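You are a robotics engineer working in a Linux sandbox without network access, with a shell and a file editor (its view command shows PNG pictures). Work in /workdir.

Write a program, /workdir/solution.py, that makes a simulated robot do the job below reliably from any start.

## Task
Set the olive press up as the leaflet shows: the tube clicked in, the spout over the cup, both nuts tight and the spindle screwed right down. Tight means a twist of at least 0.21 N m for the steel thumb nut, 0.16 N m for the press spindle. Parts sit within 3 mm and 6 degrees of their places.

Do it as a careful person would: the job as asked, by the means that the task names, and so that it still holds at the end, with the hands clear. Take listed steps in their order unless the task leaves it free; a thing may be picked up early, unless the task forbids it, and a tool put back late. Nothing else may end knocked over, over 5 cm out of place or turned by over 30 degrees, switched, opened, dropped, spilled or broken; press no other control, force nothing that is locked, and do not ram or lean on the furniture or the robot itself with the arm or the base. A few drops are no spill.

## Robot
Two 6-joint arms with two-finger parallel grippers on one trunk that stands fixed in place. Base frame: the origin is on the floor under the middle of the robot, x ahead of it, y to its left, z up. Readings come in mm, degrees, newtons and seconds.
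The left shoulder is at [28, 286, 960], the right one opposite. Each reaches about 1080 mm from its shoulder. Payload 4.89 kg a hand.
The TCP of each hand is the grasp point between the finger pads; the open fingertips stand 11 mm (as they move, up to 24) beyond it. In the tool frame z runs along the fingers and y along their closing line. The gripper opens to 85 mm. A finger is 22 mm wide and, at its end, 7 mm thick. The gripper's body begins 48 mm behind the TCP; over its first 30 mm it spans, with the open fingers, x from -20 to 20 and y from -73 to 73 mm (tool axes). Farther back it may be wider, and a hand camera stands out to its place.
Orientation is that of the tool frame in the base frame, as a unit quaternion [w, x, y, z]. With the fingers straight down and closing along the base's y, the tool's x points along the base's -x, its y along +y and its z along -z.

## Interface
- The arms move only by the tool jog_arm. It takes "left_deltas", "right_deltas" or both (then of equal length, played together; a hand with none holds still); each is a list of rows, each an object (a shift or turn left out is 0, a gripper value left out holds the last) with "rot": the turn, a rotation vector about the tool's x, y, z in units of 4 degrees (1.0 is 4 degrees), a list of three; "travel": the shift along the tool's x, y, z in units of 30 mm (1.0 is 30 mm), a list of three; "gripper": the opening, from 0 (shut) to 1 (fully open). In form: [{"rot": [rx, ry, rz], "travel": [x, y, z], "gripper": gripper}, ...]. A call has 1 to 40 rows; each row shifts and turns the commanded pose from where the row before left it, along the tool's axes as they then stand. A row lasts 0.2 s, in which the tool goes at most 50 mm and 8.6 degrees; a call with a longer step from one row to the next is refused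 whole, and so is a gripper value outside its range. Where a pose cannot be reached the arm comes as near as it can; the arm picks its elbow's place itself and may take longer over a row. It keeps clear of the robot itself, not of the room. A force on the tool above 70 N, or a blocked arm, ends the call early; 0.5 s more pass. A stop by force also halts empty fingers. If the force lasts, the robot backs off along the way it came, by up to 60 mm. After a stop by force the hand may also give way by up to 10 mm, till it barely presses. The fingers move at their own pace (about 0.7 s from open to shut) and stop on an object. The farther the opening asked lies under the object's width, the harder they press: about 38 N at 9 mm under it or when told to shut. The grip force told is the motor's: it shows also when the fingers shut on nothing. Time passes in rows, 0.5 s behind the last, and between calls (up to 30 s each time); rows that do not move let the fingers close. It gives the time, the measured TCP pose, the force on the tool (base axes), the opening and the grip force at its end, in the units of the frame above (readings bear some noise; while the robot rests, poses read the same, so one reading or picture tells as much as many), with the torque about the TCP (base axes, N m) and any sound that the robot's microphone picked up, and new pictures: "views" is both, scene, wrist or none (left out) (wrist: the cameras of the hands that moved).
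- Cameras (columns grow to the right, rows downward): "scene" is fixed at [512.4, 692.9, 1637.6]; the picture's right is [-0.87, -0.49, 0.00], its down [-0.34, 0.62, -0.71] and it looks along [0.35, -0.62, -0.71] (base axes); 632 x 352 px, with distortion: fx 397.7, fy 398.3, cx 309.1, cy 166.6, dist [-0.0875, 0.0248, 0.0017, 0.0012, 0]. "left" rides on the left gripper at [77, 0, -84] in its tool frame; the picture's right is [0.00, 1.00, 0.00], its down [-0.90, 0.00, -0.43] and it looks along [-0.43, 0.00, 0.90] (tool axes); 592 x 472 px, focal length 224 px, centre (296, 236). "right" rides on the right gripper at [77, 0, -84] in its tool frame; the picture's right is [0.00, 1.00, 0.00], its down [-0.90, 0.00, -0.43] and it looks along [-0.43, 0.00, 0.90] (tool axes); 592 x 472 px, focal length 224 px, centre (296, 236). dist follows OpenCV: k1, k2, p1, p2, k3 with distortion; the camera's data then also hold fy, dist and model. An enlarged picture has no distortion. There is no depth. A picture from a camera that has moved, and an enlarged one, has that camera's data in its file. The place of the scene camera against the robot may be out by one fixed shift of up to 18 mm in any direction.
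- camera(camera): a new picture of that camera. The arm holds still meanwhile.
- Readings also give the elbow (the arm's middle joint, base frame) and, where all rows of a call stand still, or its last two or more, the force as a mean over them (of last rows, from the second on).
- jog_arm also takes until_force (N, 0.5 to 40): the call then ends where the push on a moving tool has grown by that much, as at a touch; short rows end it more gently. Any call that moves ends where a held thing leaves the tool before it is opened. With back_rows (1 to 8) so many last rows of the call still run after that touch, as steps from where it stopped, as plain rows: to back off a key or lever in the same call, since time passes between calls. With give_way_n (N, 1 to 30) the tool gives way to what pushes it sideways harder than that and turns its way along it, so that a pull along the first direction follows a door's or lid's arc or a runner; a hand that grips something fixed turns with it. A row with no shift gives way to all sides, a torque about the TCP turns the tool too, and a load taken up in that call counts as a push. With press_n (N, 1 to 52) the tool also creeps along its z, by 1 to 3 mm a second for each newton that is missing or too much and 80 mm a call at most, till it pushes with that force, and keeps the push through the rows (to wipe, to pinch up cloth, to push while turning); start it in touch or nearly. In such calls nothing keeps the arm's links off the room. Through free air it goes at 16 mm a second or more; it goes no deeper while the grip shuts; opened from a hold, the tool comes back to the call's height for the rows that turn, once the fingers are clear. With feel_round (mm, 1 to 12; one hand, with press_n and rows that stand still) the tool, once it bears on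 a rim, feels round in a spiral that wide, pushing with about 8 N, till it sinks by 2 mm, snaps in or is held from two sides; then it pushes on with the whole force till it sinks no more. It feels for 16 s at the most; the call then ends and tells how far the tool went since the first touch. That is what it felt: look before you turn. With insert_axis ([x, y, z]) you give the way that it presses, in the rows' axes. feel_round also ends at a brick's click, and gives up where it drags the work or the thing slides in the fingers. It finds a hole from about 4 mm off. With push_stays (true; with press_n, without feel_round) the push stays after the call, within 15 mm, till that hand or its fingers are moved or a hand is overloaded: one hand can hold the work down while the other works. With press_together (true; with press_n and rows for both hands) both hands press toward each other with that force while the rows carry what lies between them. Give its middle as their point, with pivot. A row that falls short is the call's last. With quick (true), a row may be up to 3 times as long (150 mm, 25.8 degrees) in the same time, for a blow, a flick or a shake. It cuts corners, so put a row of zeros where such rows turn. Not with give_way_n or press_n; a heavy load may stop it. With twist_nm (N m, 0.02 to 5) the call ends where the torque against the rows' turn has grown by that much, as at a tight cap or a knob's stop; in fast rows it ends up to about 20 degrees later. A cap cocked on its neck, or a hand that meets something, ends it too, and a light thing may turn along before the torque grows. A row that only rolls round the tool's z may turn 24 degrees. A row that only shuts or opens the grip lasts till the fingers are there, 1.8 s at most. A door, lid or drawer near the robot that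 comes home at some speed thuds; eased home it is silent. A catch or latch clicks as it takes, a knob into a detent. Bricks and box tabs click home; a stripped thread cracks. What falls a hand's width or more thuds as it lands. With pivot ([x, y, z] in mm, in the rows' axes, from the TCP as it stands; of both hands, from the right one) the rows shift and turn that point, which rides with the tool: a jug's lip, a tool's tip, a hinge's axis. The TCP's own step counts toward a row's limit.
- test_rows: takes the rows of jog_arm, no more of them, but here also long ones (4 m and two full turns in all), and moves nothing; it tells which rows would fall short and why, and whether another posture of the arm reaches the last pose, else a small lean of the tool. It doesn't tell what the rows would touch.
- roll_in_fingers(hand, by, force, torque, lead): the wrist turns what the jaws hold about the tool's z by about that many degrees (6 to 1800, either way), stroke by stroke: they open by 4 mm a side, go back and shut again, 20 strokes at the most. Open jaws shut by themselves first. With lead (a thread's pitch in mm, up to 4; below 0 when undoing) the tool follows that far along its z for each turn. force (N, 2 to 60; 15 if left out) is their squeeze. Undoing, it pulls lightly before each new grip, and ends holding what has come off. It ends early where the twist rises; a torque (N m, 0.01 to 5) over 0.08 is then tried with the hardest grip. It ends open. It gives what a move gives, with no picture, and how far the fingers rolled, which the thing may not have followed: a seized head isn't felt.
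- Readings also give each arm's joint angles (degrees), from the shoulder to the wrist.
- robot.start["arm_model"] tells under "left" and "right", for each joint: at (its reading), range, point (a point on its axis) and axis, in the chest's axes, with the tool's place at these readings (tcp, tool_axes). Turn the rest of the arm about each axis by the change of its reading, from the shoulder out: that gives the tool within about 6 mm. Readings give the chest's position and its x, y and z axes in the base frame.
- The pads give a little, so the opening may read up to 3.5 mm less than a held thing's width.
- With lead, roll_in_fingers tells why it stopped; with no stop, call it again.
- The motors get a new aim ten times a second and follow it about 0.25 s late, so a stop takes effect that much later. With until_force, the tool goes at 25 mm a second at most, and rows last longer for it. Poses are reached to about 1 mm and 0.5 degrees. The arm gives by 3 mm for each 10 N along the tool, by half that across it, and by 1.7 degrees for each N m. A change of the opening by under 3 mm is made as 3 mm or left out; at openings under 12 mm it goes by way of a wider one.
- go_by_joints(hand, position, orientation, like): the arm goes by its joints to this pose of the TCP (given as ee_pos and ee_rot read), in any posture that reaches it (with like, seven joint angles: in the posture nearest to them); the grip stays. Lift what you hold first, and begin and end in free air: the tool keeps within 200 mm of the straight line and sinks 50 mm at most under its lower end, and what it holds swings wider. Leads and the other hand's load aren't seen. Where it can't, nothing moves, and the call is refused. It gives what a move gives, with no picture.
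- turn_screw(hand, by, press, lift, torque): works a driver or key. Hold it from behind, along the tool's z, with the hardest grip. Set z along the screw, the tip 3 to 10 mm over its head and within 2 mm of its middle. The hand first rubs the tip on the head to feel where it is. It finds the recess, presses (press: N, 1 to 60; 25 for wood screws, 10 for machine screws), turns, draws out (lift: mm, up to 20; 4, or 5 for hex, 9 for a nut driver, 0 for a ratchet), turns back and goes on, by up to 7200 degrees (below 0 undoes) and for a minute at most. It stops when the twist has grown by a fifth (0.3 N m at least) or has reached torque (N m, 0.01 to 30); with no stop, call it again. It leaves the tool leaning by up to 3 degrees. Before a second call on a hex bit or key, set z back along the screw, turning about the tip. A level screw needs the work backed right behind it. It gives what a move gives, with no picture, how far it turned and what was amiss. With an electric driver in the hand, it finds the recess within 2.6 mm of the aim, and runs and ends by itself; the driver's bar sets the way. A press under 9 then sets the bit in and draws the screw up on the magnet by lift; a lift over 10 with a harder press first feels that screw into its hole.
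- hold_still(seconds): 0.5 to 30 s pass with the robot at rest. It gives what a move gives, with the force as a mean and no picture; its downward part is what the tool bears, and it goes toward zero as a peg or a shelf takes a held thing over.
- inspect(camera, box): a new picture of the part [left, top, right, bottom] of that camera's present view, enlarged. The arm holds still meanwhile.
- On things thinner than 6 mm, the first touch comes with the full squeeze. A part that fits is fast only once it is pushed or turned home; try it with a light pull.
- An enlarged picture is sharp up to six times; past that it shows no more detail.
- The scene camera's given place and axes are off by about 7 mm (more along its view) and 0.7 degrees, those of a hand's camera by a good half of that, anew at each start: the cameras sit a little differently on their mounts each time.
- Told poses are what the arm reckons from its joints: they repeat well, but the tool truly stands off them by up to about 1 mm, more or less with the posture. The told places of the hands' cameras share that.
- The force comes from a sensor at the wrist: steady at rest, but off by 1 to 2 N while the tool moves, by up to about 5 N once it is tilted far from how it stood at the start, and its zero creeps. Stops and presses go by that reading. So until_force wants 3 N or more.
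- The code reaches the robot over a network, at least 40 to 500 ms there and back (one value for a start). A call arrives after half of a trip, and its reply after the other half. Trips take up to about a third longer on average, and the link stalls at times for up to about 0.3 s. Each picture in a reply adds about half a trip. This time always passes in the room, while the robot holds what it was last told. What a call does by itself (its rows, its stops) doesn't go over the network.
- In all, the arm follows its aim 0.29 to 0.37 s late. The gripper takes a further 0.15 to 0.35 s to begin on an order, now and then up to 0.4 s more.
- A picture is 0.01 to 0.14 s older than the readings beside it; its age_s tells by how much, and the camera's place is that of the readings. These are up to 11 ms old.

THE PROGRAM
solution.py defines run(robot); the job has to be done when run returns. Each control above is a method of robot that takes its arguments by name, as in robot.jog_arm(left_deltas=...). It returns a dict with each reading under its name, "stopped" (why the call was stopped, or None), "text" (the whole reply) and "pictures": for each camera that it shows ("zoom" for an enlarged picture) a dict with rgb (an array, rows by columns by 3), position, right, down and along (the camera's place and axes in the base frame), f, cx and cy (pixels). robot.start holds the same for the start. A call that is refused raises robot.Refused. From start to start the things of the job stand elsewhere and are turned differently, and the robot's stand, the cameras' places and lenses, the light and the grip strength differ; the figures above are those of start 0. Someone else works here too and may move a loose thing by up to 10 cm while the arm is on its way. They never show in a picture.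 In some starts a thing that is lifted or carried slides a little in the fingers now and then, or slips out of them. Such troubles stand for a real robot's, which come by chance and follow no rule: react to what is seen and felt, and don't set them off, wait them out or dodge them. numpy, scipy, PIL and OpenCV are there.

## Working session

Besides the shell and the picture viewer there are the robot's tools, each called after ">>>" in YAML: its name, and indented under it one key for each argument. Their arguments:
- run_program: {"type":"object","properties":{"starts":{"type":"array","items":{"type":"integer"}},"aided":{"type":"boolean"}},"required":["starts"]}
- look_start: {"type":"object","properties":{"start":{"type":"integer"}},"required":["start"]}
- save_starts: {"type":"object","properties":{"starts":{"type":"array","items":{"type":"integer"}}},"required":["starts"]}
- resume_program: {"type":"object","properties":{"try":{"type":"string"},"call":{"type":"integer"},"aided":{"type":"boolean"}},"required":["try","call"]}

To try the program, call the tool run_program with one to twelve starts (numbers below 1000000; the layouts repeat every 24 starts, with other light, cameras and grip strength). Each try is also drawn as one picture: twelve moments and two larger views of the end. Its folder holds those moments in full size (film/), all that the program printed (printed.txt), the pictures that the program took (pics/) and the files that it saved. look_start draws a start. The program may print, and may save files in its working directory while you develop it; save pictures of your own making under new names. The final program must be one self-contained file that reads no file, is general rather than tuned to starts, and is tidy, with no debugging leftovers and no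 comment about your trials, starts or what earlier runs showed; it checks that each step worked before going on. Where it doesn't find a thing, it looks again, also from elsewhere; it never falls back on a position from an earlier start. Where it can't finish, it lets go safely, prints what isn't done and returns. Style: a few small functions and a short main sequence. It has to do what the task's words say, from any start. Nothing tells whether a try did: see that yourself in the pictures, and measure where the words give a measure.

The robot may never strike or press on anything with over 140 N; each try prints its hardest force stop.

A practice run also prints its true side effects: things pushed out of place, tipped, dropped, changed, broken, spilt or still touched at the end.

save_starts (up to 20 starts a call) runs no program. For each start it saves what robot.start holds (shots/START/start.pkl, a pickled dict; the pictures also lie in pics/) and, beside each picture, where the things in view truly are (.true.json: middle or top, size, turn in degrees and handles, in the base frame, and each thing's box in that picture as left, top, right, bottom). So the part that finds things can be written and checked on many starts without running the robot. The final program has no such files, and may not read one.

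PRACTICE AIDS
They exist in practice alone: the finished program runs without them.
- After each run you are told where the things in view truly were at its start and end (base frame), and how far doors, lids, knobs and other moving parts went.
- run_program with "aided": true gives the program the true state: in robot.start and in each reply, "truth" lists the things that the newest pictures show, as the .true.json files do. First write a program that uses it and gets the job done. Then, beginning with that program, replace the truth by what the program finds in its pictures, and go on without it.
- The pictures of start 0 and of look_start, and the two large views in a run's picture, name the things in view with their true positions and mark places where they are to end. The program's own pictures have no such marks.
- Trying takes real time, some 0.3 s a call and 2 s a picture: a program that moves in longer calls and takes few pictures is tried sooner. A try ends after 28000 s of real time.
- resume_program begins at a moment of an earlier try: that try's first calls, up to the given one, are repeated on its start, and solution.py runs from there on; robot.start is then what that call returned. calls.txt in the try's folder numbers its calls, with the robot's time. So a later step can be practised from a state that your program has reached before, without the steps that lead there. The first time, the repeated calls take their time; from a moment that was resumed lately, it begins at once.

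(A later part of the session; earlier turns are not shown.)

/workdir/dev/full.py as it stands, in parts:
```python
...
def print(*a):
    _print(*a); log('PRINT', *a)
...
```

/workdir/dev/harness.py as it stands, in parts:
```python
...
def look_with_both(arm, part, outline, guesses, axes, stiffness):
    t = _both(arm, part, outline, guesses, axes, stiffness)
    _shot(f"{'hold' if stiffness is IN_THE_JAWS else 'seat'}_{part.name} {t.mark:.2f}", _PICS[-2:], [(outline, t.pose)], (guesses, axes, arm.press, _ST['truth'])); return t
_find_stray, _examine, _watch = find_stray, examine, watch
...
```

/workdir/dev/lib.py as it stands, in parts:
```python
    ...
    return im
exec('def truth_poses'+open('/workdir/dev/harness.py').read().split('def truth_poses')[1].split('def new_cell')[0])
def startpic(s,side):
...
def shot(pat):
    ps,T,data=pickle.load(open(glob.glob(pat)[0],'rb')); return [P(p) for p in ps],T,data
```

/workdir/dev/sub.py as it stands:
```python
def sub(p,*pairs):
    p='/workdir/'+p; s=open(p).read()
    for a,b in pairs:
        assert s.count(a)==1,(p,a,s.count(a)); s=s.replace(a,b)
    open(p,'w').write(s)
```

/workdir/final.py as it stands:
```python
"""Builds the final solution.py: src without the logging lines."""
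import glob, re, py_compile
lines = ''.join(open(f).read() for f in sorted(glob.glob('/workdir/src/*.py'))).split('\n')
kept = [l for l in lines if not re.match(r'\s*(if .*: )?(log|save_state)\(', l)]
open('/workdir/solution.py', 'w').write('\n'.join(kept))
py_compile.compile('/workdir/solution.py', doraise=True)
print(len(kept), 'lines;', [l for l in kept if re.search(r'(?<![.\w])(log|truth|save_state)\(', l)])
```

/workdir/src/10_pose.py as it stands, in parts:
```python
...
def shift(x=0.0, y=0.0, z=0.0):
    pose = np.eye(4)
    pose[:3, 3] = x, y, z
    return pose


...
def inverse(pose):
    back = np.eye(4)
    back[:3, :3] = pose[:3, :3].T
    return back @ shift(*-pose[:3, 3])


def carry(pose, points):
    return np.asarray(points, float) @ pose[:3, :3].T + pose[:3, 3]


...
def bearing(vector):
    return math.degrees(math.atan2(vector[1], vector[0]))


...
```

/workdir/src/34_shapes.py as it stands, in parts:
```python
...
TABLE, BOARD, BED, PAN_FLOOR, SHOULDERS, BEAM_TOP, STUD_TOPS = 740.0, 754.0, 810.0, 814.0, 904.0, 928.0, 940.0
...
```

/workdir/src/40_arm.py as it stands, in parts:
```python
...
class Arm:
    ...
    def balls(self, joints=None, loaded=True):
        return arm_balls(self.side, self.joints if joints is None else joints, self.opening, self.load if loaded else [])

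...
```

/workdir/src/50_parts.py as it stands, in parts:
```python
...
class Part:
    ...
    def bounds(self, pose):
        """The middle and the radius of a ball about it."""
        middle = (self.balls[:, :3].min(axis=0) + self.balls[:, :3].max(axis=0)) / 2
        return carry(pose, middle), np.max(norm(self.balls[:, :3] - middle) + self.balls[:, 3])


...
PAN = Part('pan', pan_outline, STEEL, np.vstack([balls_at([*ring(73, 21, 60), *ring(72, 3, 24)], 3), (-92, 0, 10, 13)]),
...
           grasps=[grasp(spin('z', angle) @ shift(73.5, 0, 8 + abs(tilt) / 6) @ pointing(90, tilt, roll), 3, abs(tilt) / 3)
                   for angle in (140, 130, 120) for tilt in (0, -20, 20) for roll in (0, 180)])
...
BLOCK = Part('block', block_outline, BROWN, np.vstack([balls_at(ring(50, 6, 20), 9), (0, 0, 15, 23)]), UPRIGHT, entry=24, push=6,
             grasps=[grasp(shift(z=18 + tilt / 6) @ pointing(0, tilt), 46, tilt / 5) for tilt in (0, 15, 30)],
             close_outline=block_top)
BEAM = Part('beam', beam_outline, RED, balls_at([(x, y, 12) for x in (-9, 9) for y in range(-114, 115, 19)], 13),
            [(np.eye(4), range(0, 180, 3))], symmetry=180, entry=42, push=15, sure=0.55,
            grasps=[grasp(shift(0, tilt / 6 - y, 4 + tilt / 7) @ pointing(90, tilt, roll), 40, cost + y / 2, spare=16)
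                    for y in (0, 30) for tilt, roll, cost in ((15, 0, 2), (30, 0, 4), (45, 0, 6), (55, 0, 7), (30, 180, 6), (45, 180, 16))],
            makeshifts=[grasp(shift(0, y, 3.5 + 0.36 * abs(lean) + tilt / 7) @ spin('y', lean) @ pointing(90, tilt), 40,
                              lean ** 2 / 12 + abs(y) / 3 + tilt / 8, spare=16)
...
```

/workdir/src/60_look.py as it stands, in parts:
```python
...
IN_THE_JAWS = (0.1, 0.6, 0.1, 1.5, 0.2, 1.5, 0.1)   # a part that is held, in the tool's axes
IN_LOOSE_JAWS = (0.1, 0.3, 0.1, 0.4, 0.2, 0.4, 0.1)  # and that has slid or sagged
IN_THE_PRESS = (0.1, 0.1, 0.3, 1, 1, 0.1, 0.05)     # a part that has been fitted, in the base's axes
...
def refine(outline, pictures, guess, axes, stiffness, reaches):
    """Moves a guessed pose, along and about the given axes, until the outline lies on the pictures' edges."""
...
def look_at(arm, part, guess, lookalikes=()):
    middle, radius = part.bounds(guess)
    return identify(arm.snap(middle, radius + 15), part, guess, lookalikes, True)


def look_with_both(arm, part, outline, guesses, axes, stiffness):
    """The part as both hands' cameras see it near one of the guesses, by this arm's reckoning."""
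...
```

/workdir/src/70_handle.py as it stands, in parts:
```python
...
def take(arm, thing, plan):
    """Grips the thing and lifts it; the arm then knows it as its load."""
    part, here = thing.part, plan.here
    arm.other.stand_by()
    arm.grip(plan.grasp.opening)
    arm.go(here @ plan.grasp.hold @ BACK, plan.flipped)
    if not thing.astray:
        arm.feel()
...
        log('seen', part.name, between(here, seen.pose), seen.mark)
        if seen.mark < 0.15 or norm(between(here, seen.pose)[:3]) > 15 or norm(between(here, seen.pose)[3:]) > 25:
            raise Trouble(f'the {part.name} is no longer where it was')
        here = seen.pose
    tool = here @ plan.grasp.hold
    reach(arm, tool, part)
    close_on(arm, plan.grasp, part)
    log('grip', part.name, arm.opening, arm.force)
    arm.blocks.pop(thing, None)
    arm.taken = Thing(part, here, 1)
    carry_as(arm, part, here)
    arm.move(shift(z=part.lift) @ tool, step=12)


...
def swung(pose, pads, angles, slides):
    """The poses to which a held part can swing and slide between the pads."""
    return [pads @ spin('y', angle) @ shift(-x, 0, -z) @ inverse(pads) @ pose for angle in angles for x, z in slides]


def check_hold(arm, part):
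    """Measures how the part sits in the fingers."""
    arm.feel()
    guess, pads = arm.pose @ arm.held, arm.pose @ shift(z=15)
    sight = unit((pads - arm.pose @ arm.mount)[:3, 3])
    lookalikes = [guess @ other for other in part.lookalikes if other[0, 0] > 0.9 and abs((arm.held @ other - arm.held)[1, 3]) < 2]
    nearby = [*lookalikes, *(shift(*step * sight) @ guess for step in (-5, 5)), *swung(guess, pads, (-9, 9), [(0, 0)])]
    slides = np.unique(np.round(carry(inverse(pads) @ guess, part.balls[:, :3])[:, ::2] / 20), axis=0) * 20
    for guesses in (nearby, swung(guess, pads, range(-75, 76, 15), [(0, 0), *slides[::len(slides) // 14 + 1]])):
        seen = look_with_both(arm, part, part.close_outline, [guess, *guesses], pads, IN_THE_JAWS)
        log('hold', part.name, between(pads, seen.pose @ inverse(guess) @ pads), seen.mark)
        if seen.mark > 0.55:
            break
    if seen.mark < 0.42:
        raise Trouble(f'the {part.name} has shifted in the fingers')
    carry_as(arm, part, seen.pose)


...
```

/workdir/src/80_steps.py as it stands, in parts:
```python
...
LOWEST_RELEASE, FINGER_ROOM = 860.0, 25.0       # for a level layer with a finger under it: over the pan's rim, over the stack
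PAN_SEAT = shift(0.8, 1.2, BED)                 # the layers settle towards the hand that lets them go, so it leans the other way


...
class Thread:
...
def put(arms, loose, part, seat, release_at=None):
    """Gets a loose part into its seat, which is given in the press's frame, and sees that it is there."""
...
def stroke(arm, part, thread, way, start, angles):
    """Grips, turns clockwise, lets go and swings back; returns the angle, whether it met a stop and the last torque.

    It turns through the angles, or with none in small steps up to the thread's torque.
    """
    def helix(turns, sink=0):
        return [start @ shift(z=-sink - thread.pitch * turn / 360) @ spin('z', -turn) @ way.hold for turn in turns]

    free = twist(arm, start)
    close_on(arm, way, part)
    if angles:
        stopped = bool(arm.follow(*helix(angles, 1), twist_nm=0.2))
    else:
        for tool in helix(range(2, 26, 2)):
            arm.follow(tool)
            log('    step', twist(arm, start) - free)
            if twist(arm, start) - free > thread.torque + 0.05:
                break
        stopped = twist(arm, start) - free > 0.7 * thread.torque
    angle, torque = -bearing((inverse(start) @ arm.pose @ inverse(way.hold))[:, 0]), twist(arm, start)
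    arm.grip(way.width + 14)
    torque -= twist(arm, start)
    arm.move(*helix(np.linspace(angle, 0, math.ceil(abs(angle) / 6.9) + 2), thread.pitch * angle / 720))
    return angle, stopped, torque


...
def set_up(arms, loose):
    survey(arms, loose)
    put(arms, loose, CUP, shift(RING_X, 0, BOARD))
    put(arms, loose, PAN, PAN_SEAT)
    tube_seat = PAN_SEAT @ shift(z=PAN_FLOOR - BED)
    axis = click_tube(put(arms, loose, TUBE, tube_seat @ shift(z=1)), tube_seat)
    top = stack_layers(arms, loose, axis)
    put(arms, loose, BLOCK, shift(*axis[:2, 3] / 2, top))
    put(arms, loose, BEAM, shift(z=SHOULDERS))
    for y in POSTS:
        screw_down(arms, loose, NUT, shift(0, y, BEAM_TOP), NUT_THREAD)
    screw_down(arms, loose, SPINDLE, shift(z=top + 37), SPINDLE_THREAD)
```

```bash
cd /workdir && python3 - <<'E'
import os; os.chdir('/workdir')
import sys; sys.path.insert(0,'dev')
from sub import sub
sub('src/60_look.py',
 ("IN_LOOSE_JAWS = (0.1, 0.3, 0.1, 0.4, 0.2, 0.4, 0.1)  # and that has slid or sagged","SAGGING = (0.1, 0.3, 0.1, 0.4, 0.2, 0.4, 0.1)       # and one that has shifted in the jaws"))
sub('src/70_handle.py',
 ('''        seen = look_at(arm, part, here, [other for other in part.lookalikes if other.diagonal().min() > 0.9])
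''','''        lookalikes = () if part is PAN else part.lookalikes     # from here a finger may hide the pan's spout
        seen = look_at(arm, part, here, [other for other in lookalikes if other[2, 2] > 0])
'''),
 ('''    for guesses in (nearby, swung(guess, pads, range(-75, 76, 15), [(0, 0), *slides[::len(slides) // 14 + 1]])):
        seen = look_with_both(arm, part, part.close_outline, [guess, *guesses], pads, IN_THE_JAWS)
''','''    farther = swung(guess, pads, range(-75, 76, 15), [(0, 0), *slides[::len(slides) // 14 + 1]])
    for guesses, stiffness in ((nearby, IN_THE_JAWS), (nearby + farther, SAGGING)):
        seen = look_with_both(arm, part, part.close_outline, [guess, *guesses], pads, stiffness)
'''),
 ("    if seen.mark < 0.42:","    if seen.mark < 0.5:"))
sub('src/80_steps.py',
 ('''PAN_SEAT = shift(0.8, 1.2, BED)                 # the layers settle towards the hand that lets them go, so it leans the other way
''','''PAN_SEAT = shift(0.9, 0.5, BED)                 # the layers settle towards the hand that lets them go, so it leans the other way
PAN_RELEASE = shift(1.5, 1.0, BED)              # the pan, too, settles towards the robot
'''),
 ("put(arms, loose, PAN, PAN_SEAT)","put(arms, loose, PAN, PAN_SEAT, PAN_RELEASE)"),
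 ("put(arms, loose, BLOCK, shift(*axis[:2, 3] / 2, top))","put(arms, loose, BLOCK, shift(z=top), shift(*axis[:2, 3] / 3, top))"),
 ("helix(range(2, 26, 2))","helix(np.arange(1.5, 26, 1.5))"))
sub('dev/harness.py',("'hold' if stiffness is IN_THE_JAWS else 'seat'","'seat' if stiffness is IN_THE_PRESS else 'hold'"))
E
cat > dev/hold2.py <<'E'
import sys,time; sys.path.insert(0,'/workdir/dev')
from lib import *
for f,part in (('runs/036_start73/f0477_hold_beam.pkl',BEAM),('runs/039_start104/f0097_hold_pan.pkl',PAN)):
    ps,T,(guesses,pads,press,tr)=shot(f); guess=guesses[0]; radius=part.bounds(guess)[1]; t0=time.time()
    slides = np.unique(np.round(carry(inverse(pads) @ guess, part.balls[:, :3])[:, ::2] / 20), axis=0) * 20
    G=list(guesses)+swung(guess, pads, range(-75, 76, 15), [(0, 0), *slides[::len(slides) // 14 + 1]])
    fits=[refine(part.close_outline,ps,g,pads,SAGGING,r) for g in G for r in ((6, 4, 3, 2, 1, 1), (radius / 8 + 4, 5, 3, 2, 1, 1))]
    pose,share=max(fits,key=lambda x:x[1])
    print(f,share,part.bounds(pose)[0],bearing(pose[:,0]),pose[:3,2],[(t['centre'],t['yaw'],t['tilt']) for t in tr if part.name in t['name']],time.time()-t0)
E
python3 dev/hold2.py; grep -h -A14 "hold block" runs/037_start9[0-3]/log.txt | grep -E "lower|sits" | cut -c1-150
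```

```text
runs/036_start73/f0477_hold_beam.pkl 0.6726190476190477 [854.97  -6.6  918.36] -171.73496630062755 [-0.05  0.76  0.65] [([854.0, -6.0, 918.0], 104.0, 50)] 40.82517170906067
runs/039_start104/f0097_hold_pan.pkl 0.8639798488664987 [904.96 -47.09 844.71] -22.516349550398207 [ 0.02 -0.14  0.99] [([901.0, -44.0, 845.0], -113.0, 8)] 32.55391573905945
[592 1389s] lower [-0.45 -0.11 -0.6 ] [-1.  -0.5  9.9] [-0.7  -0.22]
[599 1401s] sits block [ 0.96  0.47 -0.05 -0.14 -0.28  0.  ] 0.83 [(872, 0, 876, 112, 0)]
[445 885s] lower [-0.47 -0.27  0.05] [-1.8  0.   9.4] [-0.35 -0.05]
[452 895s] sits block [-0.53  0.02 -0.71 -0.24 -0.46  0.  ] 0.89 [(870, -100, 876, 94, 0)]
[447 838s] lower [-0.57 -0.68 -0.27] [-1.9 -0.6 11.3] [-0.5  -0.27]
[454 847s] sits block [-0.48 -1.28 -0.65  0.05 -0.73 -0.  ] 0.89 [(870, -50, 876, 127, 0)]
[456 973s] lower [-0.07 -0.78 -0.4 ] [-1.1 -0.7  9.8] [-0.53 -0.87]
[464 985s] sits block [-0.06 -1.26 -0.77  0.28 -0.26 -0.  ] 0.87 [(871, -50, 876, -153, 0)]
```

```bash
cd /workdir && python3 final.py && python3 -m py_compile solution.py && wc -l solution.py && grep -n "log(\|save_state\|open(\|pickle" solution.py | head; diff old/solution_038.py solution.py
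```

```text
1557 lines; []
1556 solution.py
455:    red, green, blue = np.moveaxis(np.log((cv2.GaussianBlur(picture.rgb, (0, 0), 0.8) + 10) / (picture.wood + 10)), -1, 0)
703:            marks.append(12 * math.log(min(gap, 30) + 1) + min(joints[2], 45) / 3
816c816
<            [(np.eye(4), range(0, 360, 5))], symmetry=360, lookalikes=[spin('z', angle) for angle in range(6, 360, 6)],
---
>            [(np.eye(4), range(0, 360, 5))], symmetry=360, slack=2, lookalikes=[spin('z', angle) for angle in range(6, 360, 6)],
861a862
> SAGGING = (0.1, 0.3, 0.1, 0.4, 0.2, 0.4, 0.1)       # and one that has shifted in the jaws
1215c1216,1217
<         seen = look_at(arm, part, here, [other for other in part.lookalikes if other.diagonal().min() > 0.9])
---
>         lookalikes = () if part is PAN else part.lookalikes     # from here a finger may hide the pan's spout
>         seen = look_at(arm, part, here, [other for other in lookalikes if other[2, 2] > 0])
1246,1247c1248,1250
<     for guesses in (nearby, swung(guess, pads, range(-75, 76, 15), [(0, 0), *slides[::len(slides) // 14 + 1]])):
<         seen = look_with_both(arm, part, part.close_outline, [guess, *guesses], pads, IN_THE_JAWS)
---
>     farther = swung(guess, pads, range(-75, 76, 15), [(0, 0), *slides[::len(slides) // 14 + 1]])
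>     for guesses, stiffness in ((nearby, IN_THE_JAWS), (nearby + farther, SAGGING)):
>         seen = look_with_both(arm, part, part.close_outline, [guess, *guesses], pads, stiffness)
1250c1253
<     if seen.mark < 0.42:
---
>     if seen.mark < 0.5:
1367c1370,1371
< PAN_SEAT = shift(0.8, 1.2, BED)                 # the layers settle towards the hand that lets them go, so it leans the other way
---
> PAN_SEAT = shift(0.9, 0.5, BED)                 # the layers settle towards the hand that lets them go, so it leans the other way
> PAN_RELEASE = shift(1.5, 1.0, BED)              # the pan, too, settles towards the robot
1483c1487
<         for tool in helix(range(2, 26, 2)):
---
>         for tool in helix(np.arange(1.5, 26, 1.5)):
1528c1532
<     put(arms, loose, PAN, PAN_SEAT)
---
>     put(arms, loose, PAN, PAN_SEAT, PAN_RELEASE)
1532c1536
<     put(arms, loose, BLOCK, shift(*axis[:2, 3] / 2, top))
---
>     put(arms, loose, BLOCK, shift(z=top), shift(*axis[:2, 3] / 3, top))
```

>>> run_program:
  starts: [108,109,110,111,112,113,114,115,116,117,118,119]

```text
start 108: the program ran to its end; ended at 2170 s after 974 calls; force stops 0; side effects: none; picture: runs/040_start108/film.png
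truly, at the start (base frame, mm): blue tasting cup middle [860.0, 517.0, 763.0], turned 157.0 degrees; spouted oil pan middle [753.0, 261.0, 752.0], turned -61.0 degrees; woven press mat middle [907.0, -196.0, 806.0], turned 5.0 degrees; woven press mat middle [911.0, -248.0, 806.0], turned 5.0 degrees; steel press disc middle [926.0, -403.0, 806.0], turned 5.0 degrees; woven press mat middle [916.0, -300.0, 806.0], turned 5.0 degrees; woven press mat middle [921.0, -352.0, 806.0], turned 5.0 degrees; wooden pressure block middle [694.0, -218.0, 758.0], turned 23.0 degrees; red cross beam middle [947.0, 262.0, 752.0], turned -70.0 degrees; centre tube middle [747.0, 449.0, 751.0], turned 75.0 degrees; steel thumb nut middle [677.0, -431.0, 748.0], turned -159.0 degrees; steel thumb nut middle [682.0, -364.0, 748.0], turned -47.0 degrees; press spindle middle [743.0, -517.0, 757.0], turned -56.0 degrees
truly, at the end (base frame, mm): blue tasting cup middle [753.0, -1.0, 777.0], turned 135.0 degrees; spouted oil pan middle [857.0, 0.0, 822.0], turned -90.0 degrees; woven press mat middle [870.0, -1.0, 819.0], turned 4.0 degrees; woven press mat middle [870.0, -1.0, 829.0], turned 3.0 degrees; steel press disc middle [870.0, -1.0, 836.0], turned 2.0 degrees; woven press mat middle [870.0, 0.0, 853.0], turned -5.0 degrees; woven press mat middle [870.0, -1.0, 843.0], turned 54.0 degrees; wooden pressure block middle [871.0, 1.0, 876.0], turned 33.0 degrees; red cross beam middle [870.0, 0.0, 916.0], turned -90.0 degrees; centre tube middle [871.0, 0.0, 845.0], turned 172.0 degrees; steel thumb nut middle [870.0, -105.0, 936.0], turned 168.0 degrees; steel thumb nut middle [870.0, 105.0, 936.0], turned -17.0 degrees; press spindle middle [870.0, 0.0, 932.0], turned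 93.0 degrees; spindle block middle [750.0, -412.0, 755.0], turned -90.0 degrees
Mishap: the fingers missed the spindle.
The press is set up.

start 109: the program ran to its end; ended at 2081 s after 958 calls; force stops 0; side effects: none; picture: runs/040_start109/film.png
truly, at the start (base frame, mm): blue tasting cup middle [765.0, 334.0, 763.0], turned 104.0 degrees; spouted oil pan middle [742.0, 188.0, 752.0], turned -87.0 degrees; woven press mat middle [907.0, -261.0, 806.0], turned -2.0 degrees; woven press mat middle [905.0, -313.0, 806.0], turned -2.0 degrees; steel press disc middle [901.0, -469.0, 806.0], turned -2.0 degrees; woven press mat middle [904.0, -365.0, 806.0], turned -2.0 degrees; woven press mat middle [902.0, -417.0, 806.0], turned -2.0 degrees; wooden pressure block middle [726.0, -252.0, 758.0], turned -122.0 degrees; red cross beam middle [942.0, 264.0, 752.0], turned -56.0 degrees; centre tube middle [635.0, 322.0, 751.0], turned 176.0 degrees; steel thumb nut middle [778.0, -581.0, 748.0], turned -50.0 degrees; steel thumb nut middle [718.0, -381.0, 748.0], turned -159.0 degrees; press spindle middle [876.0, -604.0, 757.0], turned -180.0 degrees
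truly, at the end (base frame, mm): blue tasting cup middle [753.0, -51.0, 777.0], turned 74.0 degrees; spouted oil pan middle [857.0, -50.0, 822.0], turned -90.0 degrees; woven press mat middle [869.0, -50.0, 853.0], turned -5.0 degrees; woven press mat middle [870.0, -51.0, 829.0], turned 2.0 degrees; steel press disc middle [870.0, -49.0, 836.0], turned 5.0 degrees; woven press mat middle [870.0, -51.0, 819.0], turned 1.0 degrees; woven press mat middle [870.0, -50.0, 843.0], turned 46.0 degrees; wooden pressure block middle [871.0, -50.0, 876.0], turned -113.0 degrees; red cross beam middle [870.0, -49.0, 916.0], turned -90.0 degrees; centre tube middle [871.0, -50.0, 845.0], turned 175.0 degrees; steel thumb nut middle [870.0, -155.0, 936.0], turned -27.0 degrees; steel thumb nut middle [870.0, 55.0, 936.0], turned -124.0 degrees; press spindle middle [870.0, -49.0, 932.0], turned 89.0 degrees; spindle block middle [750.0, -462.0, 755.0], turned -90.0 degrees
Mishap: the beam is no longer where it was.
The press is set up.

start 110: the program ran to its end; ended at 2542 s after 1161 calls; force stops 0; side effects: none; picture: runs/040_start110/film.png
truly, at the start (base frame, mm): blue tasting cup middle [804.0, 452.0, 763.0], turned -4.0 degrees; spouted oil pan middle [752.0, 297.0, 752.0], turned -73.0 degrees; woven press mat middle [909.0, -163.0, 806.0], turned 13.0 degrees; woven press mat middle [920.0, -214.0, 806.0], turned 13.0 degrees; steel press disc middle [954.0, -366.0, 806.0], turned 13.0 degrees; woven press mat middle [931.0, -265.0, 806.0], turned 13.0 degrees; woven press mat middle [942.0, -315.0, 806.0], turned 13.0 degrees; wooden pressure block middle [667.0, -168.0, 758.0], turned -126.0 degrees; red cross beam middle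 [1006.0, 382.0, 752.0], turned 30.0 degrees; centre tube middle [737.0, 458.0, 751.0], turned 89.0 degrees; steel thumb nut middle [658.0, -347.0, 748.0], turned 128.0 degrees; steel thumb nut middle [813.0, -252.0, 748.0], turned -106.0 degrees; press spindle middle [677.0, -464.0, 757.0], turned 43.0 degrees
truly, at the end (base frame, mm): blue tasting cup middle [754.0, 50.0, 777.0], turned -24.0 degrees; spouted oil pan middle [857.0, 50.0, 822.0], turned -90.0 degrees; woven press mat middle [869.0, 49.0, 819.0], turned 0.0 degrees; woven press mat middle [870.0, 50.0, 853.0], turned -15.0 degrees; steel press disc middle [869.0, 49.0, 836.0], turned -5.0 degrees; woven press mat middle [870.0, 49.0, 843.0], turned 15.0 degrees; woven press mat middle [870.0, 49.0, 829.0], turned 5.0 degrees; wooden pressure block middle [870.0, 50.0, 876.0], turned -116.0 degrees; red cross beam middle [870.0, 49.0, 916.0], turned -90.0 degrees; centre tube middle [871.0, 50.0, 845.0], turned 148.0 degrees; steel thumb nut middle [870.0, -55.0, 936.0], turned 154.0 degrees; steel thumb nut middle [870.0, 155.0, 936.0], turned -79.0 degrees; press spindle middle [870.0, 49.0, 932.0], turned 93.0 degrees; spindle block middle [750.0, -362.0, 755.0], turned -90.0 degrees
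The press is set up.

start 111: the program ran to its end; ended at 2658 s after 1063 calls; force stops 0; side effects: none; picture: runs/040_start111/film.png
truly, at the start (base frame, mm): blue tasting cup middle [711.0, 447.0, 763.0], turned -7.0 degrees; spouted oil pan middle [684.0, 239.0, 752.0], turned 110.0 degrees; woven press mat middle [904.0, -205.0, 806.0], turned 14.0 degrees; woven press mat middle [916.0, -256.0, 806.0], turned 14.0 degrees; steel press disc middle [953.0, -407.0, 806.0], turned 14.0 degrees; woven press mat middle [928.0, -306.0, 806.0], turned 14.0 degrees; woven press mat middle [941.0, -357.0, 806.0], turned 14.0 degrees; wooden pressure block middle [681.0, -240.0, 758.0], turned 90.0 degrees; red cross beam middle [918.0, 258.0, 752.0], turned 133.0 degrees; centre tube middle [625.0, 411.0, 751.0], turned -49.0 degrees; steel thumb nut middle [796.0, -252.0, 748.0], turned -121.0 degrees; steel thumb nut middle [687.0, -348.0, 748.0], turned -87.0 degrees; press spindle middle [799.0, -526.0, 757.0], turned -30.0 degrees; spindle block middle [750.0, -412.0, 755.0], turned -90.0 degrees
truly, at the end (base frame, mm): blue tasting cup middle [753.0, 0.0, 777.0], turned -16.0 degrees; spouted oil pan middle [857.0, -1.0, 822.0], turned -89.0 degrees; woven press mat middle [870.0, -1.0, 829.0], turned 55.0 degrees; woven press mat middle [870.0, -1.0, 843.0], turned -15.0 degrees; steel press disc middle [870.0, -1.0, 836.0], turned -5.0 degrees; woven press mat middle [870.0, -1.0, 819.0], turned 54.0 degrees; woven press mat middle [870.0, -1.0, 853.0], turned -15.0 degrees; wooden pressure block middle [872.0, -1.0, 876.0], turned 105.0 degrees; red cross beam middle [869.0, -1.0, 916.0], turned 90.0 degrees; centre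 tube middle [872.0, 0.0, 845.0], turned 173.0 degrees; steel thumb nut middle [870.0, -105.0, 936.0], turned -119.0 degrees; steel thumb nut middle [870.0, 105.0, 936.0], turned -60.0 degrees; press spindle middle [869.0, -1.0, 932.0], turned 88.0 degrees; spindle block middle [750.0, -412.0, 755.0], turned -90.0 degrees
Mishap: the pan does not sit right.
Mishap: the pan has shifted in the fingers.
Mishap: the block is no longer where it was.
The press is set up.

start 112: the program ran to its end; ended at 2096 s after 909 calls; force stops 0; side effects: none; picture: runs/040_start112/film.png
truly, at the start (base frame, mm): blue tasting cup middle [787.0, 406.0, 763.0], turned -100.0 degrees; spouted oil pan middle [742.0, 234.0, 752.0], turned -95.0 degrees; woven press mat middle [930.0, -229.0, 806.0], turned 6.0 degrees; woven press mat middle [936.0, -280.0, 806.0], turned 6.0 degrees; steel press disc middle [952.0, -435.0, 806.0], turned 6.0 degrees; woven press mat middle [941.0, -332.0, 806.0], turned 6.0 degrees; woven press mat middle [947.0, -384.0, 806.0], turned 6.0 degrees; wooden pressure block middle [721.0, -208.0, 758.0], turned 87.0 degrees; red cross beam middle [1003.0, 337.0, 752.0], turned 134.0 degrees; centre tube middle [670.0, 431.0, 751.0], turned 85.0 degrees; steel thumb nut middle [657.0, -413.0, 748.0], turned 59.0 degrees; steel thumb nut middle [799.0, -335.0, 748.0], turned -86.0 degrees; press spindle middle [811.0, -495.0, 757.0], turned 151.0 degrees
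truly, at the end (base frame, mm): blue tasting cup middle [753.0, 0.0, 777.0], turned -110.0 degrees; spouted oil pan middle [856.0, 0.0, 822.0], turned -93.0 degrees; woven press mat middle [869.0, -1.0, 853.0], turned -14.0 degrees; woven press mat middle [869.0, -1.0, 843.0], turned 46.0 degrees; steel press disc middle [869.0, -2.0, 836.0], turned 64.0 degrees; woven press mat middle [869.0, -2.0, 829.0], turned 5.0 degrees; woven press mat middle [869.0, -2.0, 819.0], turned 0.0 degrees; wooden pressure block middle [870.0, 0.0, 876.0], turned 97.0 degrees; red cross beam middle [870.0, 0.0, 916.0], turned 90.0 degrees; centre tube middle [870.0, -1.0, 845.0], turned 144.0 degrees; steel thumb nut middle [870.0, 105.0, 936.0], turned 91.0 degrees; steel thumb nut middle [870.0, -105.0, 936.0], turned -130.0 degrees; press spindle middle [870.0, 0.0, 932.0], turned 95.0 degrees; spindle block middle [750.0, -412.0, 755.0], turned -90.0 degrees
The press is set up.

start 113: the program ran to its end; ended at 2138 s after 1046 calls; force stops 0; side effects: none; picture: runs/040_start113/film.png
truly, at the start (base frame, mm): blue tasting cup middle [675.0, 499.0, 763.0], turned -91.0 degrees; spouted oil pan middle [800.0, 297.0, 752.0], turned -158.0 degrees; woven press mat middle [920.0, -233.0, 806.0], turned 1.0 degrees; woven press mat middle [922.0, -285.0, 806.0], turned 1.0 degrees; steel press disc middle [925.0, -441.0, 806.0], turned 1.0 degrees; woven press mat middle [923.0, -337.0, 806.0], turned 1.0 degrees; woven press mat middle [924.0, -389.0, 806.0], turned 1.0 degrees; wooden pressure block middle [691.0, -228.0, 758.0], turned -168.0 degrees; red cross beam middle [1031.0, 356.0, 752.0], turned 85.0 degrees; centre tube middle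 [665.0, 331.0, 751.0], turned -68.0 degrees; steel thumb nut middle [657.0, -340.0, 748.0], turned 173.0 degrees; steel thumb nut middle [801.0, -346.0, 748.0], turned -120.0 degrees; press spindle middle [735.0, -529.0, 757.0], turned 35.0 degrees
truly, at the end (base frame, mm): blue tasting cup middle [753.0, 1.0, 777.0], turned -109.0 degrees; spouted oil pan middle [856.0, 0.0, 822.0], turned -90.0 degrees; woven press mat middle [869.0, -1.0, 853.0], turned -16.0 degrees; woven press mat middle [869.0, -2.0, 819.0], turned 9.0 degrees; steel press disc middle [869.0, -1.0, 836.0], turned 5.0 degrees; woven press mat middle [869.0, -1.0, 829.0], turned 55.0 degrees; woven press mat middle [869.0, -1.0, 843.0], turned -6.0 degrees; wooden pressure block middle [871.0, -1.0, 876.0], turned -159.0 degrees; red cross beam middle [869.0, 1.0, 916.0], turned -90.0 degrees; centre tube middle [871.0, 0.0, 845.0], turned 160.0 degrees; steel thumb nut middle [870.0, 105.0, 936.0], turned -157.0 degrees; steel thumb nut middle [870.0, -105.0, 936.0], turned -167.0 degrees; press spindle middle [869.0, 1.0, 932.0], turned 91.0 degrees; spindle block middle [750.0, -412.0, 755.0], turned -90.0 degrees
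The press is set up.

start 114: the program ran to its end; ended at 2151 s after 970 calls; force stops 0; side effects: none; picture: runs/040_start114/film.png
truly, at the start (base frame, mm): blue tasting cup middle [833.0, 521.0, 763.0], turned 146.0 degrees; spouted oil pan middle [716.0, 224.0, 752.0], turned -83.0 degrees; woven press mat middle [965.0, -215.0, 806.0], turned -10.0 degrees; woven press mat middle [955.0, -266.0, 806.0], turned -10.0 degrees; steel press disc middle [927.0, -419.0, 806.0], turned -10.0 degrees; woven press mat middle [946.0, -317.0, 806.0], turned -10.0 degrees; woven press mat middle [936.0, -368.0, 806.0], turned -10.0 degrees; wooden pressure block middle [691.0, -255.0, 758.0], turned 92.0 degrees; red cross beam middle [946.0, 282.0, 752.0], turned 108.0 degrees; centre tube middle [704.0, 408.0, 751.0], turned -32.0 degrees; steel thumb nut middle [706.0, -407.0, 748.0], turned -41.0 degrees; steel thumb nut middle [816.0, -222.0, 748.0], turned -106.0 degrees; press spindle middle [784.0, -443.0, 757.0], turned 65.0 degrees
truly, at the end (base frame, mm): blue tasting cup middle [754.0, 0.0, 777.0], turned 117.0 degrees; spouted oil pan middle [856.0, 0.0, 822.0], turned -90.0 degrees; woven press mat middle [869.0, -1.0, 853.0], turned -15.0 degrees; woven press mat middle [869.0, -1.0, 843.0], turned 54.0 degrees; steel press disc middle [869.0, -1.0, 836.0], turned 64.0 degrees; woven press mat middle [869.0, -1.0, 829.0], turned 65.0 degrees; woven press mat middle [869.0, -1.0, 819.0], turned 55.0 degrees; wooden pressure block middle [871.0, 1.0, 876.0], turned 112.0 degrees; red cross beam middle [871.0, 1.0, 916.0], turned 90.0 degrees; centre tube middle [871.0, 0.0, 845.0], turned 160.0 degrees; steel thumb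 nut middle [870.0, -105.0, 936.0], turned -26.0 degrees; steel thumb nut middle [870.0, 105.0, 936.0], turned -85.0 degrees; press spindle middle [871.0, 1.0, 932.0], turned 31.0 degrees; spindle block middle [792.0, -400.0, 755.0], turned -124.0 degrees
The press is set up.

start 115: the program ran to its end; ended at 2468 s after 1282 calls; force stops 0; side effects: none; picture: runs/040_start115/film.png
truly, at the start (base frame, mm): blue tasting cup middle [836.0, 330.0, 763.0], turned -165.0 degrees; spouted oil pan middle [757.0, 191.0, 752.0], turned -81.0 degrees; woven press mat middle [967.0, -309.0, 806.0], turned -12.0 degrees; woven press mat middle [957.0, -360.0, 806.0], turned -12.0 degrees; steel press disc middle [926.0, -513.0, 806.0], turned -12.0 degrees; woven press mat middle [946.0, -411.0, 806.0], turned -12.0 degrees; woven press mat middle [936.0, -462.0, 806.0], turned -12.0 degrees; wooden pressure block middle [702.0, -340.0, 758.0], turned 84.0 degrees; red cross beam middle [918.0, 221.0, 752.0], turned -94.0 degrees; centre tube middle [715.0, 419.0, 751.0], turned 105.0 degrees; steel thumb nut middle [675.0, -492.0, 748.0], turned 9.0 degrees; steel thumb nut middle [806.0, -408.0, 748.0], turned -91.0 degrees; press spindle middle [765.0, -566.0, 776.0], turned -86.0 degrees
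truly, at the end (base frame, mm): blue tasting cup middle [753.0, -100.0, 777.0], turned -165.0 degrees; spouted oil pan middle [856.0, -99.0, 822.0], turned -91.0 degrees; woven press mat middle [869.0, -100.0, 853.0], turned -14.0 degrees; woven press mat middle [869.0, -100.0, 843.0], turned -11.0 degrees; steel press disc middle [869.0, -100.0, 836.0], turned 3.0 degrees; woven press mat middle [868.0, -101.0, 819.0], turned 58.0 degrees; woven press mat middle [869.0, -101.0, 829.0], turned 3.0 degrees; wooden pressure block middle [870.0, -99.0, 876.0], turned 94.0 degrees; red cross beam middle [871.0, -100.0, 916.0], turned -90.0 degrees; centre tube middle [870.0, -100.0, 845.0], turned 148.0 degrees; steel thumb nut middle [870.0, 5.0, 936.0], turned 39.0 degrees; steel thumb nut middle [870.0, -205.0, 936.0], turned -71.0 degrees; press spindle middle [871.0, -100.0, 932.0], turned -95.0 degrees; spindle block middle [764.0, -524.0, 755.0], turned -78.0 degrees
The press is set up.

start 116: the program ran to its end; ended at 2952 s after 1724 calls; force stops 0; side effects: none; picture: runs/040_start116/film.png
truly, at the start (base frame, mm): blue tasting cup middle [935.0, 241.0, 763.0], turned -122.0 degrees; spouted oil pan middle [731.0, 198.0, 752.0], turned -157.0 degrees; woven press mat middle [939.0, -261.0, 806.0], turned 5.0 degrees; woven press mat middle [944.0, -312.0, 806.0], turned 5.0 degrees; steel press disc middle [958.0, -468.0, 806.0], turned 5.0 degrees; woven press mat middle [949.0, -364.0, 806.0], turned 5.0 degrees; woven press mat middle [953.0, -416.0, 806.0], turned 5.0 degrees; wooden pressure block middle [664.0, -251.0, 758.0], turned 109.0 degrees; red cross beam middle [1015.0, 272.0, 752.0], turned 93.0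 degrees; centre tube middle [683.0, 364.0, 751.0], turned -17.0 degrees; steel thumb nut middle [701.0, -393.0, 748.0], turned -85.0 degrees; steel thumb nut middle [824.0, -302.0, 748.0], turned 7.0 degrees; press spindle middle [764.0, -529.0, 757.0], turned -63.0 degrees; spindle block middle [747.0, -482.0, 755.0], turned -111.0 degrees
truly, at the end (base frame, mm): blue tasting cup middle [753.0, -50.0, 777.0], turned -133.0 degrees; spouted oil pan middle [855.0, -50.0, 822.0], turned -90.0 degrees; woven press mat middle [868.0, -50.0, 853.0], turned -15.0 degrees; woven press mat middle [869.0, -50.0, 819.0], turned 9.0 degrees; steel press disc middle [869.0, -50.0, 836.0], turned 65.0 degrees; woven press mat middle [869.0, -50.0, 829.0], turned 0.0 degrees; woven press mat middle [869.0, -49.0, 843.0], turned 56.0 degrees; wooden pressure block middle [871.0, -50.0, 876.0], turned 128.0 degrees; red cross beam middle [870.0, -50.0, 916.0], turned 90.0 degrees; centre tube middle [870.0, -50.0, 845.0], turned 159.0 degrees; steel thumb nut middle [870.0, 55.0, 936.0], turned -65.0 degrees; steel thumb nut middle [870.0, -155.0, 936.0], turned 16.0 degrees; press spindle middle [870.0, -50.0, 932.0], turned 88.0 degrees; spindle block middle [747.0, -482.0, 755.0], turned -111.0 degrees
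The press is set up.

start 117: the program ran to its end; ended at 2565 s after 1387 calls; force stops 0; side effects: none; picture: runs/040_start117/film.png
truly, at the start (base frame, mm): blue tasting cup middle [790.0, 379.0, 763.0], turned -77.0 degrees; spouted oil pan middle [736.0, 183.0, 752.0], turned -94.0 degrees; woven press mat middle [919.0, -254.0, 806.0], turned 15.0 degrees; woven press mat middle [933.0, -304.0, 806.0], turned 15.0 degrees; steel press disc middle [974.0, -454.0, 806.0], turned 15.0 degrees; woven press mat middle [946.0, -354.0, 806.0], turned 15.0 degrees; woven press mat middle [960.0, -404.0, 806.0], turned 15.0 degrees; wooden pressure block middle [738.0, -308.0, 758.0], turned -163.0 degrees; red cross beam middle [900.0, 244.0, 752.0], turned -84.0 degrees; centre tube middle [687.0, 370.0, 751.0], turned 42.0 degrees; steel thumb nut middle [650.0, -502.0, 748.0], turned -7.0 degrees; steel thumb nut middle [829.0, -418.0, 748.0], turned 79.0 degrees; press spindle middle [729.0, -586.0, 757.0], turned 102.0 degrees; spindle block middle [750.0, -462.0, 755.0], turned -90.0 degrees
truly, at the end (base frame, mm): blue tasting cup middle [754.0, -50.0, 777.0], turned -87.0 degrees; spouted oil pan middle [856.0, -50.0, 822.0], turned -90.0 degrees; woven press mat middle [869.0, -50.0, 853.0], turned -14.0 degrees; woven press mat middle [868.0, -51.0, 819.0], turned 4.0 degrees; steel press disc middle [869.0, -51.0, 836.0], turned -5.0 degrees; woven press mat middle [869.0, -51.0, 829.0], turned 5.0 degrees; woven press mat middle [869.0, -50.0, 843.0], turned -15.0 degrees; wooden pressure block middle [870.0, -49.0, 876.0], turned -143.0 degrees; red cross beam middle [869.0, -50.0, 916.0], turned -90.0 degrees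; centre tube middle [870.0, -50.0, 845.0], turned 154.0 degrees; steel thumb nut middle [870.0, 55.0, 936.0], turned 25.0 degrees; steel thumb nut middle [870.0, -155.0, 936.0], turned 75.0 degrees; press spindle middle [869.0, -50.0, 932.0], turned 90.0 degrees; spindle block middle [750.0, -462.0, 755.0], turned -90.0 degrees
The press is set up.

start 118: the program ran to its end; ended at 2265 s after 972 calls; force stops 0; side effects: none; picture: runs/040_start118/film.png
truly, at the start (base frame, mm): blue tasting cup middle [831.0, 410.0, 763.0], turned -51.0 degrees; spouted oil pan middle [749.0, 226.0, 752.0], turned -98.0 degrees; woven press mat middle [953.0, -292.0, 806.0], turned -20.0 degrees; woven press mat middle [935.0, -341.0, 806.0], turned -20.0 degrees; steel press disc middle [882.0, -488.0, 806.0], turned -20.0 degrees; woven press mat middle [917.0, -390.0, 806.0], turned -20.0 degrees; woven press mat middle [900.0, -439.0, 806.0], turned -20.0 degrees; wooden pressure block middle [743.0, -289.0, 758.0], turned 177.0 degrees; red cross beam middle [1029.0, 252.0, 752.0], turned -3.0 degrees; centre tube middle [729.0, 363.0, 751.0], turned 169.0 degrees; steel thumb nut middle [645.0, -329.0, 748.0], turned 80.0 degrees; steel thumb nut middle [672.0, -389.0, 748.0], turned -73.0 degrees; press spindle middle [674.0, -463.0, 757.0], turned 25.0 degrees; spindle block middle [750.0, -462.0, 755.0], turned -90.0 degrees
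truly, at the end (base frame, mm): blue tasting cup middle [754.0, -50.0, 777.0], turned -72.0 degrees; spouted oil pan middle [856.0, -51.0, 822.0], turned -90.0 degrees; woven press mat middle [869.0, -52.0, 853.0], turned -15.0 degrees; woven press mat middle [869.0, -52.0, 843.0], turned 55.0 degrees; steel press disc middle [869.0, -53.0, 836.0], turned 5.0 degrees; woven press mat middle [869.0, -53.0, 829.0], turned 54.0 degrees; woven press mat middle [869.0, -52.0, 819.0], turned 53.0 degrees; wooden pressure block middle [871.0, -50.0, 876.0], turned -164.0 degrees; red cross beam middle [870.0, -50.0, 916.0], turned -90.0 degrees; centre tube middle [870.0, -51.0, 845.0], turned 172.0 degrees; steel thumb nut middle [870.0, 55.0, 936.0], turned 91.0 degrees; steel thumb nut middle [870.0, -155.0, 936.0], turned 16.0 degrees; press spindle middle [870.0, -50.0, 932.0], turned 92.0 degrees; spindle block middle [750.0, -462.0, 755.0], turned -90.0 degrees
The press is set up.

start 119: the program ran to its end; ended at 2438 s after 1011 calls; force stops 0; side effects: none; picture: runs/040_start119/film.png
truly, at the start (base frame, mm): blue tasting cup middle [822.0, 555.0, 763.0], turned 120.0 degrees; spouted oil pan middle [826.0, 301.0, 752.0], turned -84.0 degrees; woven press mat middle [865.0, -184.0, 806.0], turned 9.0 degrees; woven press mat middle [873.0, -235.0, 806.0], turned 9.0 degrees; steel press disc middle [898.0, -389.0, 806.0], turned 9.0 degrees; woven press mat middle [881.0, -287.0, 806.0], turned 9.0 degrees; woven press mat middle [890.0, -338.0, 806.0], turned 9.0 degrees; wooden pressure block middle [711.0, -170.0, 758.0], turned 175.0 degrees; red cross beam middle [1008.0, 261.0, 752.0], turned -99.0 degrees; centre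 tube middle [635.0, 359.0, 751.0], turned 180.0 degrees; steel thumb nut middle [677.0, -283.0, 748.0], turned 111.0 degrees; steel thumb nut middle [762.0, -286.0, 748.0], turned 173.0 degrees; press spindle middle [681.0, -370.0, 757.0], turned -59.0 degrees; spindle block middle [750.0, -362.0, 755.0], turned -90.0 degrees; mat rack middle [881.0, -287.0, 761.0], turned -81.0 degrees
truly, at the end (base frame, mm): blue tasting cup middle [753.0, 49.0, 777.0], turned 103.0 degrees; spouted oil pan middle [856.0, 50.0, 822.0], turned -90.0 degrees; woven press mat middle [868.0, 49.0, 843.0], turned -6.0 degrees; woven press mat middle [869.0, 49.0, 819.0], turned 4.0 degrees; steel press disc middle [869.0, 49.0, 836.0], turned 55.0 degrees; woven press mat middle [869.0, 49.0, 829.0], turned 54.0 degrees; woven press mat middle [869.0, 50.0, 853.0], turned -9.0 degrees; wooden pressure block middle [870.0, 49.0, 876.0], turned -175.0 degrees; red cross beam middle [870.0, 50.0, 916.0], turned 90.0 degrees; centre tube middle [870.0, 50.0, 845.0], turned 172.0 degrees; steel thumb nut middle [870.0, 155.0, 936.0], turned 154.0 degrees; steel thumb nut middle [870.0, -55.0, 936.0], turned -113.0 degrees; press spindle middle [870.0, 50.0, 932.0], turned 105.0 degrees; spindle block middle [750.0, -362.0, 755.0], turned -90.0 degrees; mat rack middle [881.0, -287.0, 761.0], turned -81.0 degrees
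The press is set up.
```

```bash
cd /workdir && ls runs/040_start118 runs/040_start118/film | head -50; ls runs/040_start118/pics | wc -l; tail -30 runs/040_start114/calls.txt | cut -c1-260
```

```text
runs/040_start118:
calls.txt
film
film.png
pics
printed.txt
solution.py

runs/040_start118/film:
00_0s.png
01_51s.png
02_135s.png
03_226s.png
04_371s.png
05_512s.png
06_791s.png
07_1045s.png
08_1292s.png
09_1592s.png
10_1861s.png
11_2265s.png
288
941 2092.6 s jog_arm
942 2097.4 s jog_arm
943 2099.3 s jog_arm
944 2104.1 s jog_arm
945 2105.8 s jog_arm
946 2116.3 s jog_arm
947 2117.7 s jog_arm
948 2122.0 s jog_arm
949 2123.6 s jog_arm
950 2124.6 s jog_arm
951 2125.7 s jog_arm
952 2126.7 s jog_arm
953 2127.7 s jog_arm
954 2128.8 s jog_arm
955 2129.8 s jog_arm
956 2130.8 s jog_arm
957 2131.8 s jog_arm
958 2132.9 s jog_arm
959 2133.9 s jog_arm
960 2134.9 s jog_arm
961 2136.0 s jog_arm
962 2137.0 s jog_arm
963 2138.5 s jog_arm
964 2140.4 s jog_arm
965 2142.7 s jog_arm
966 2146.7 s jog_arm
967 2148.4 s jog_arm
968 2149.8 s jog_arm
969 2150.0 s inspect
970 2150.3 s inspect
```

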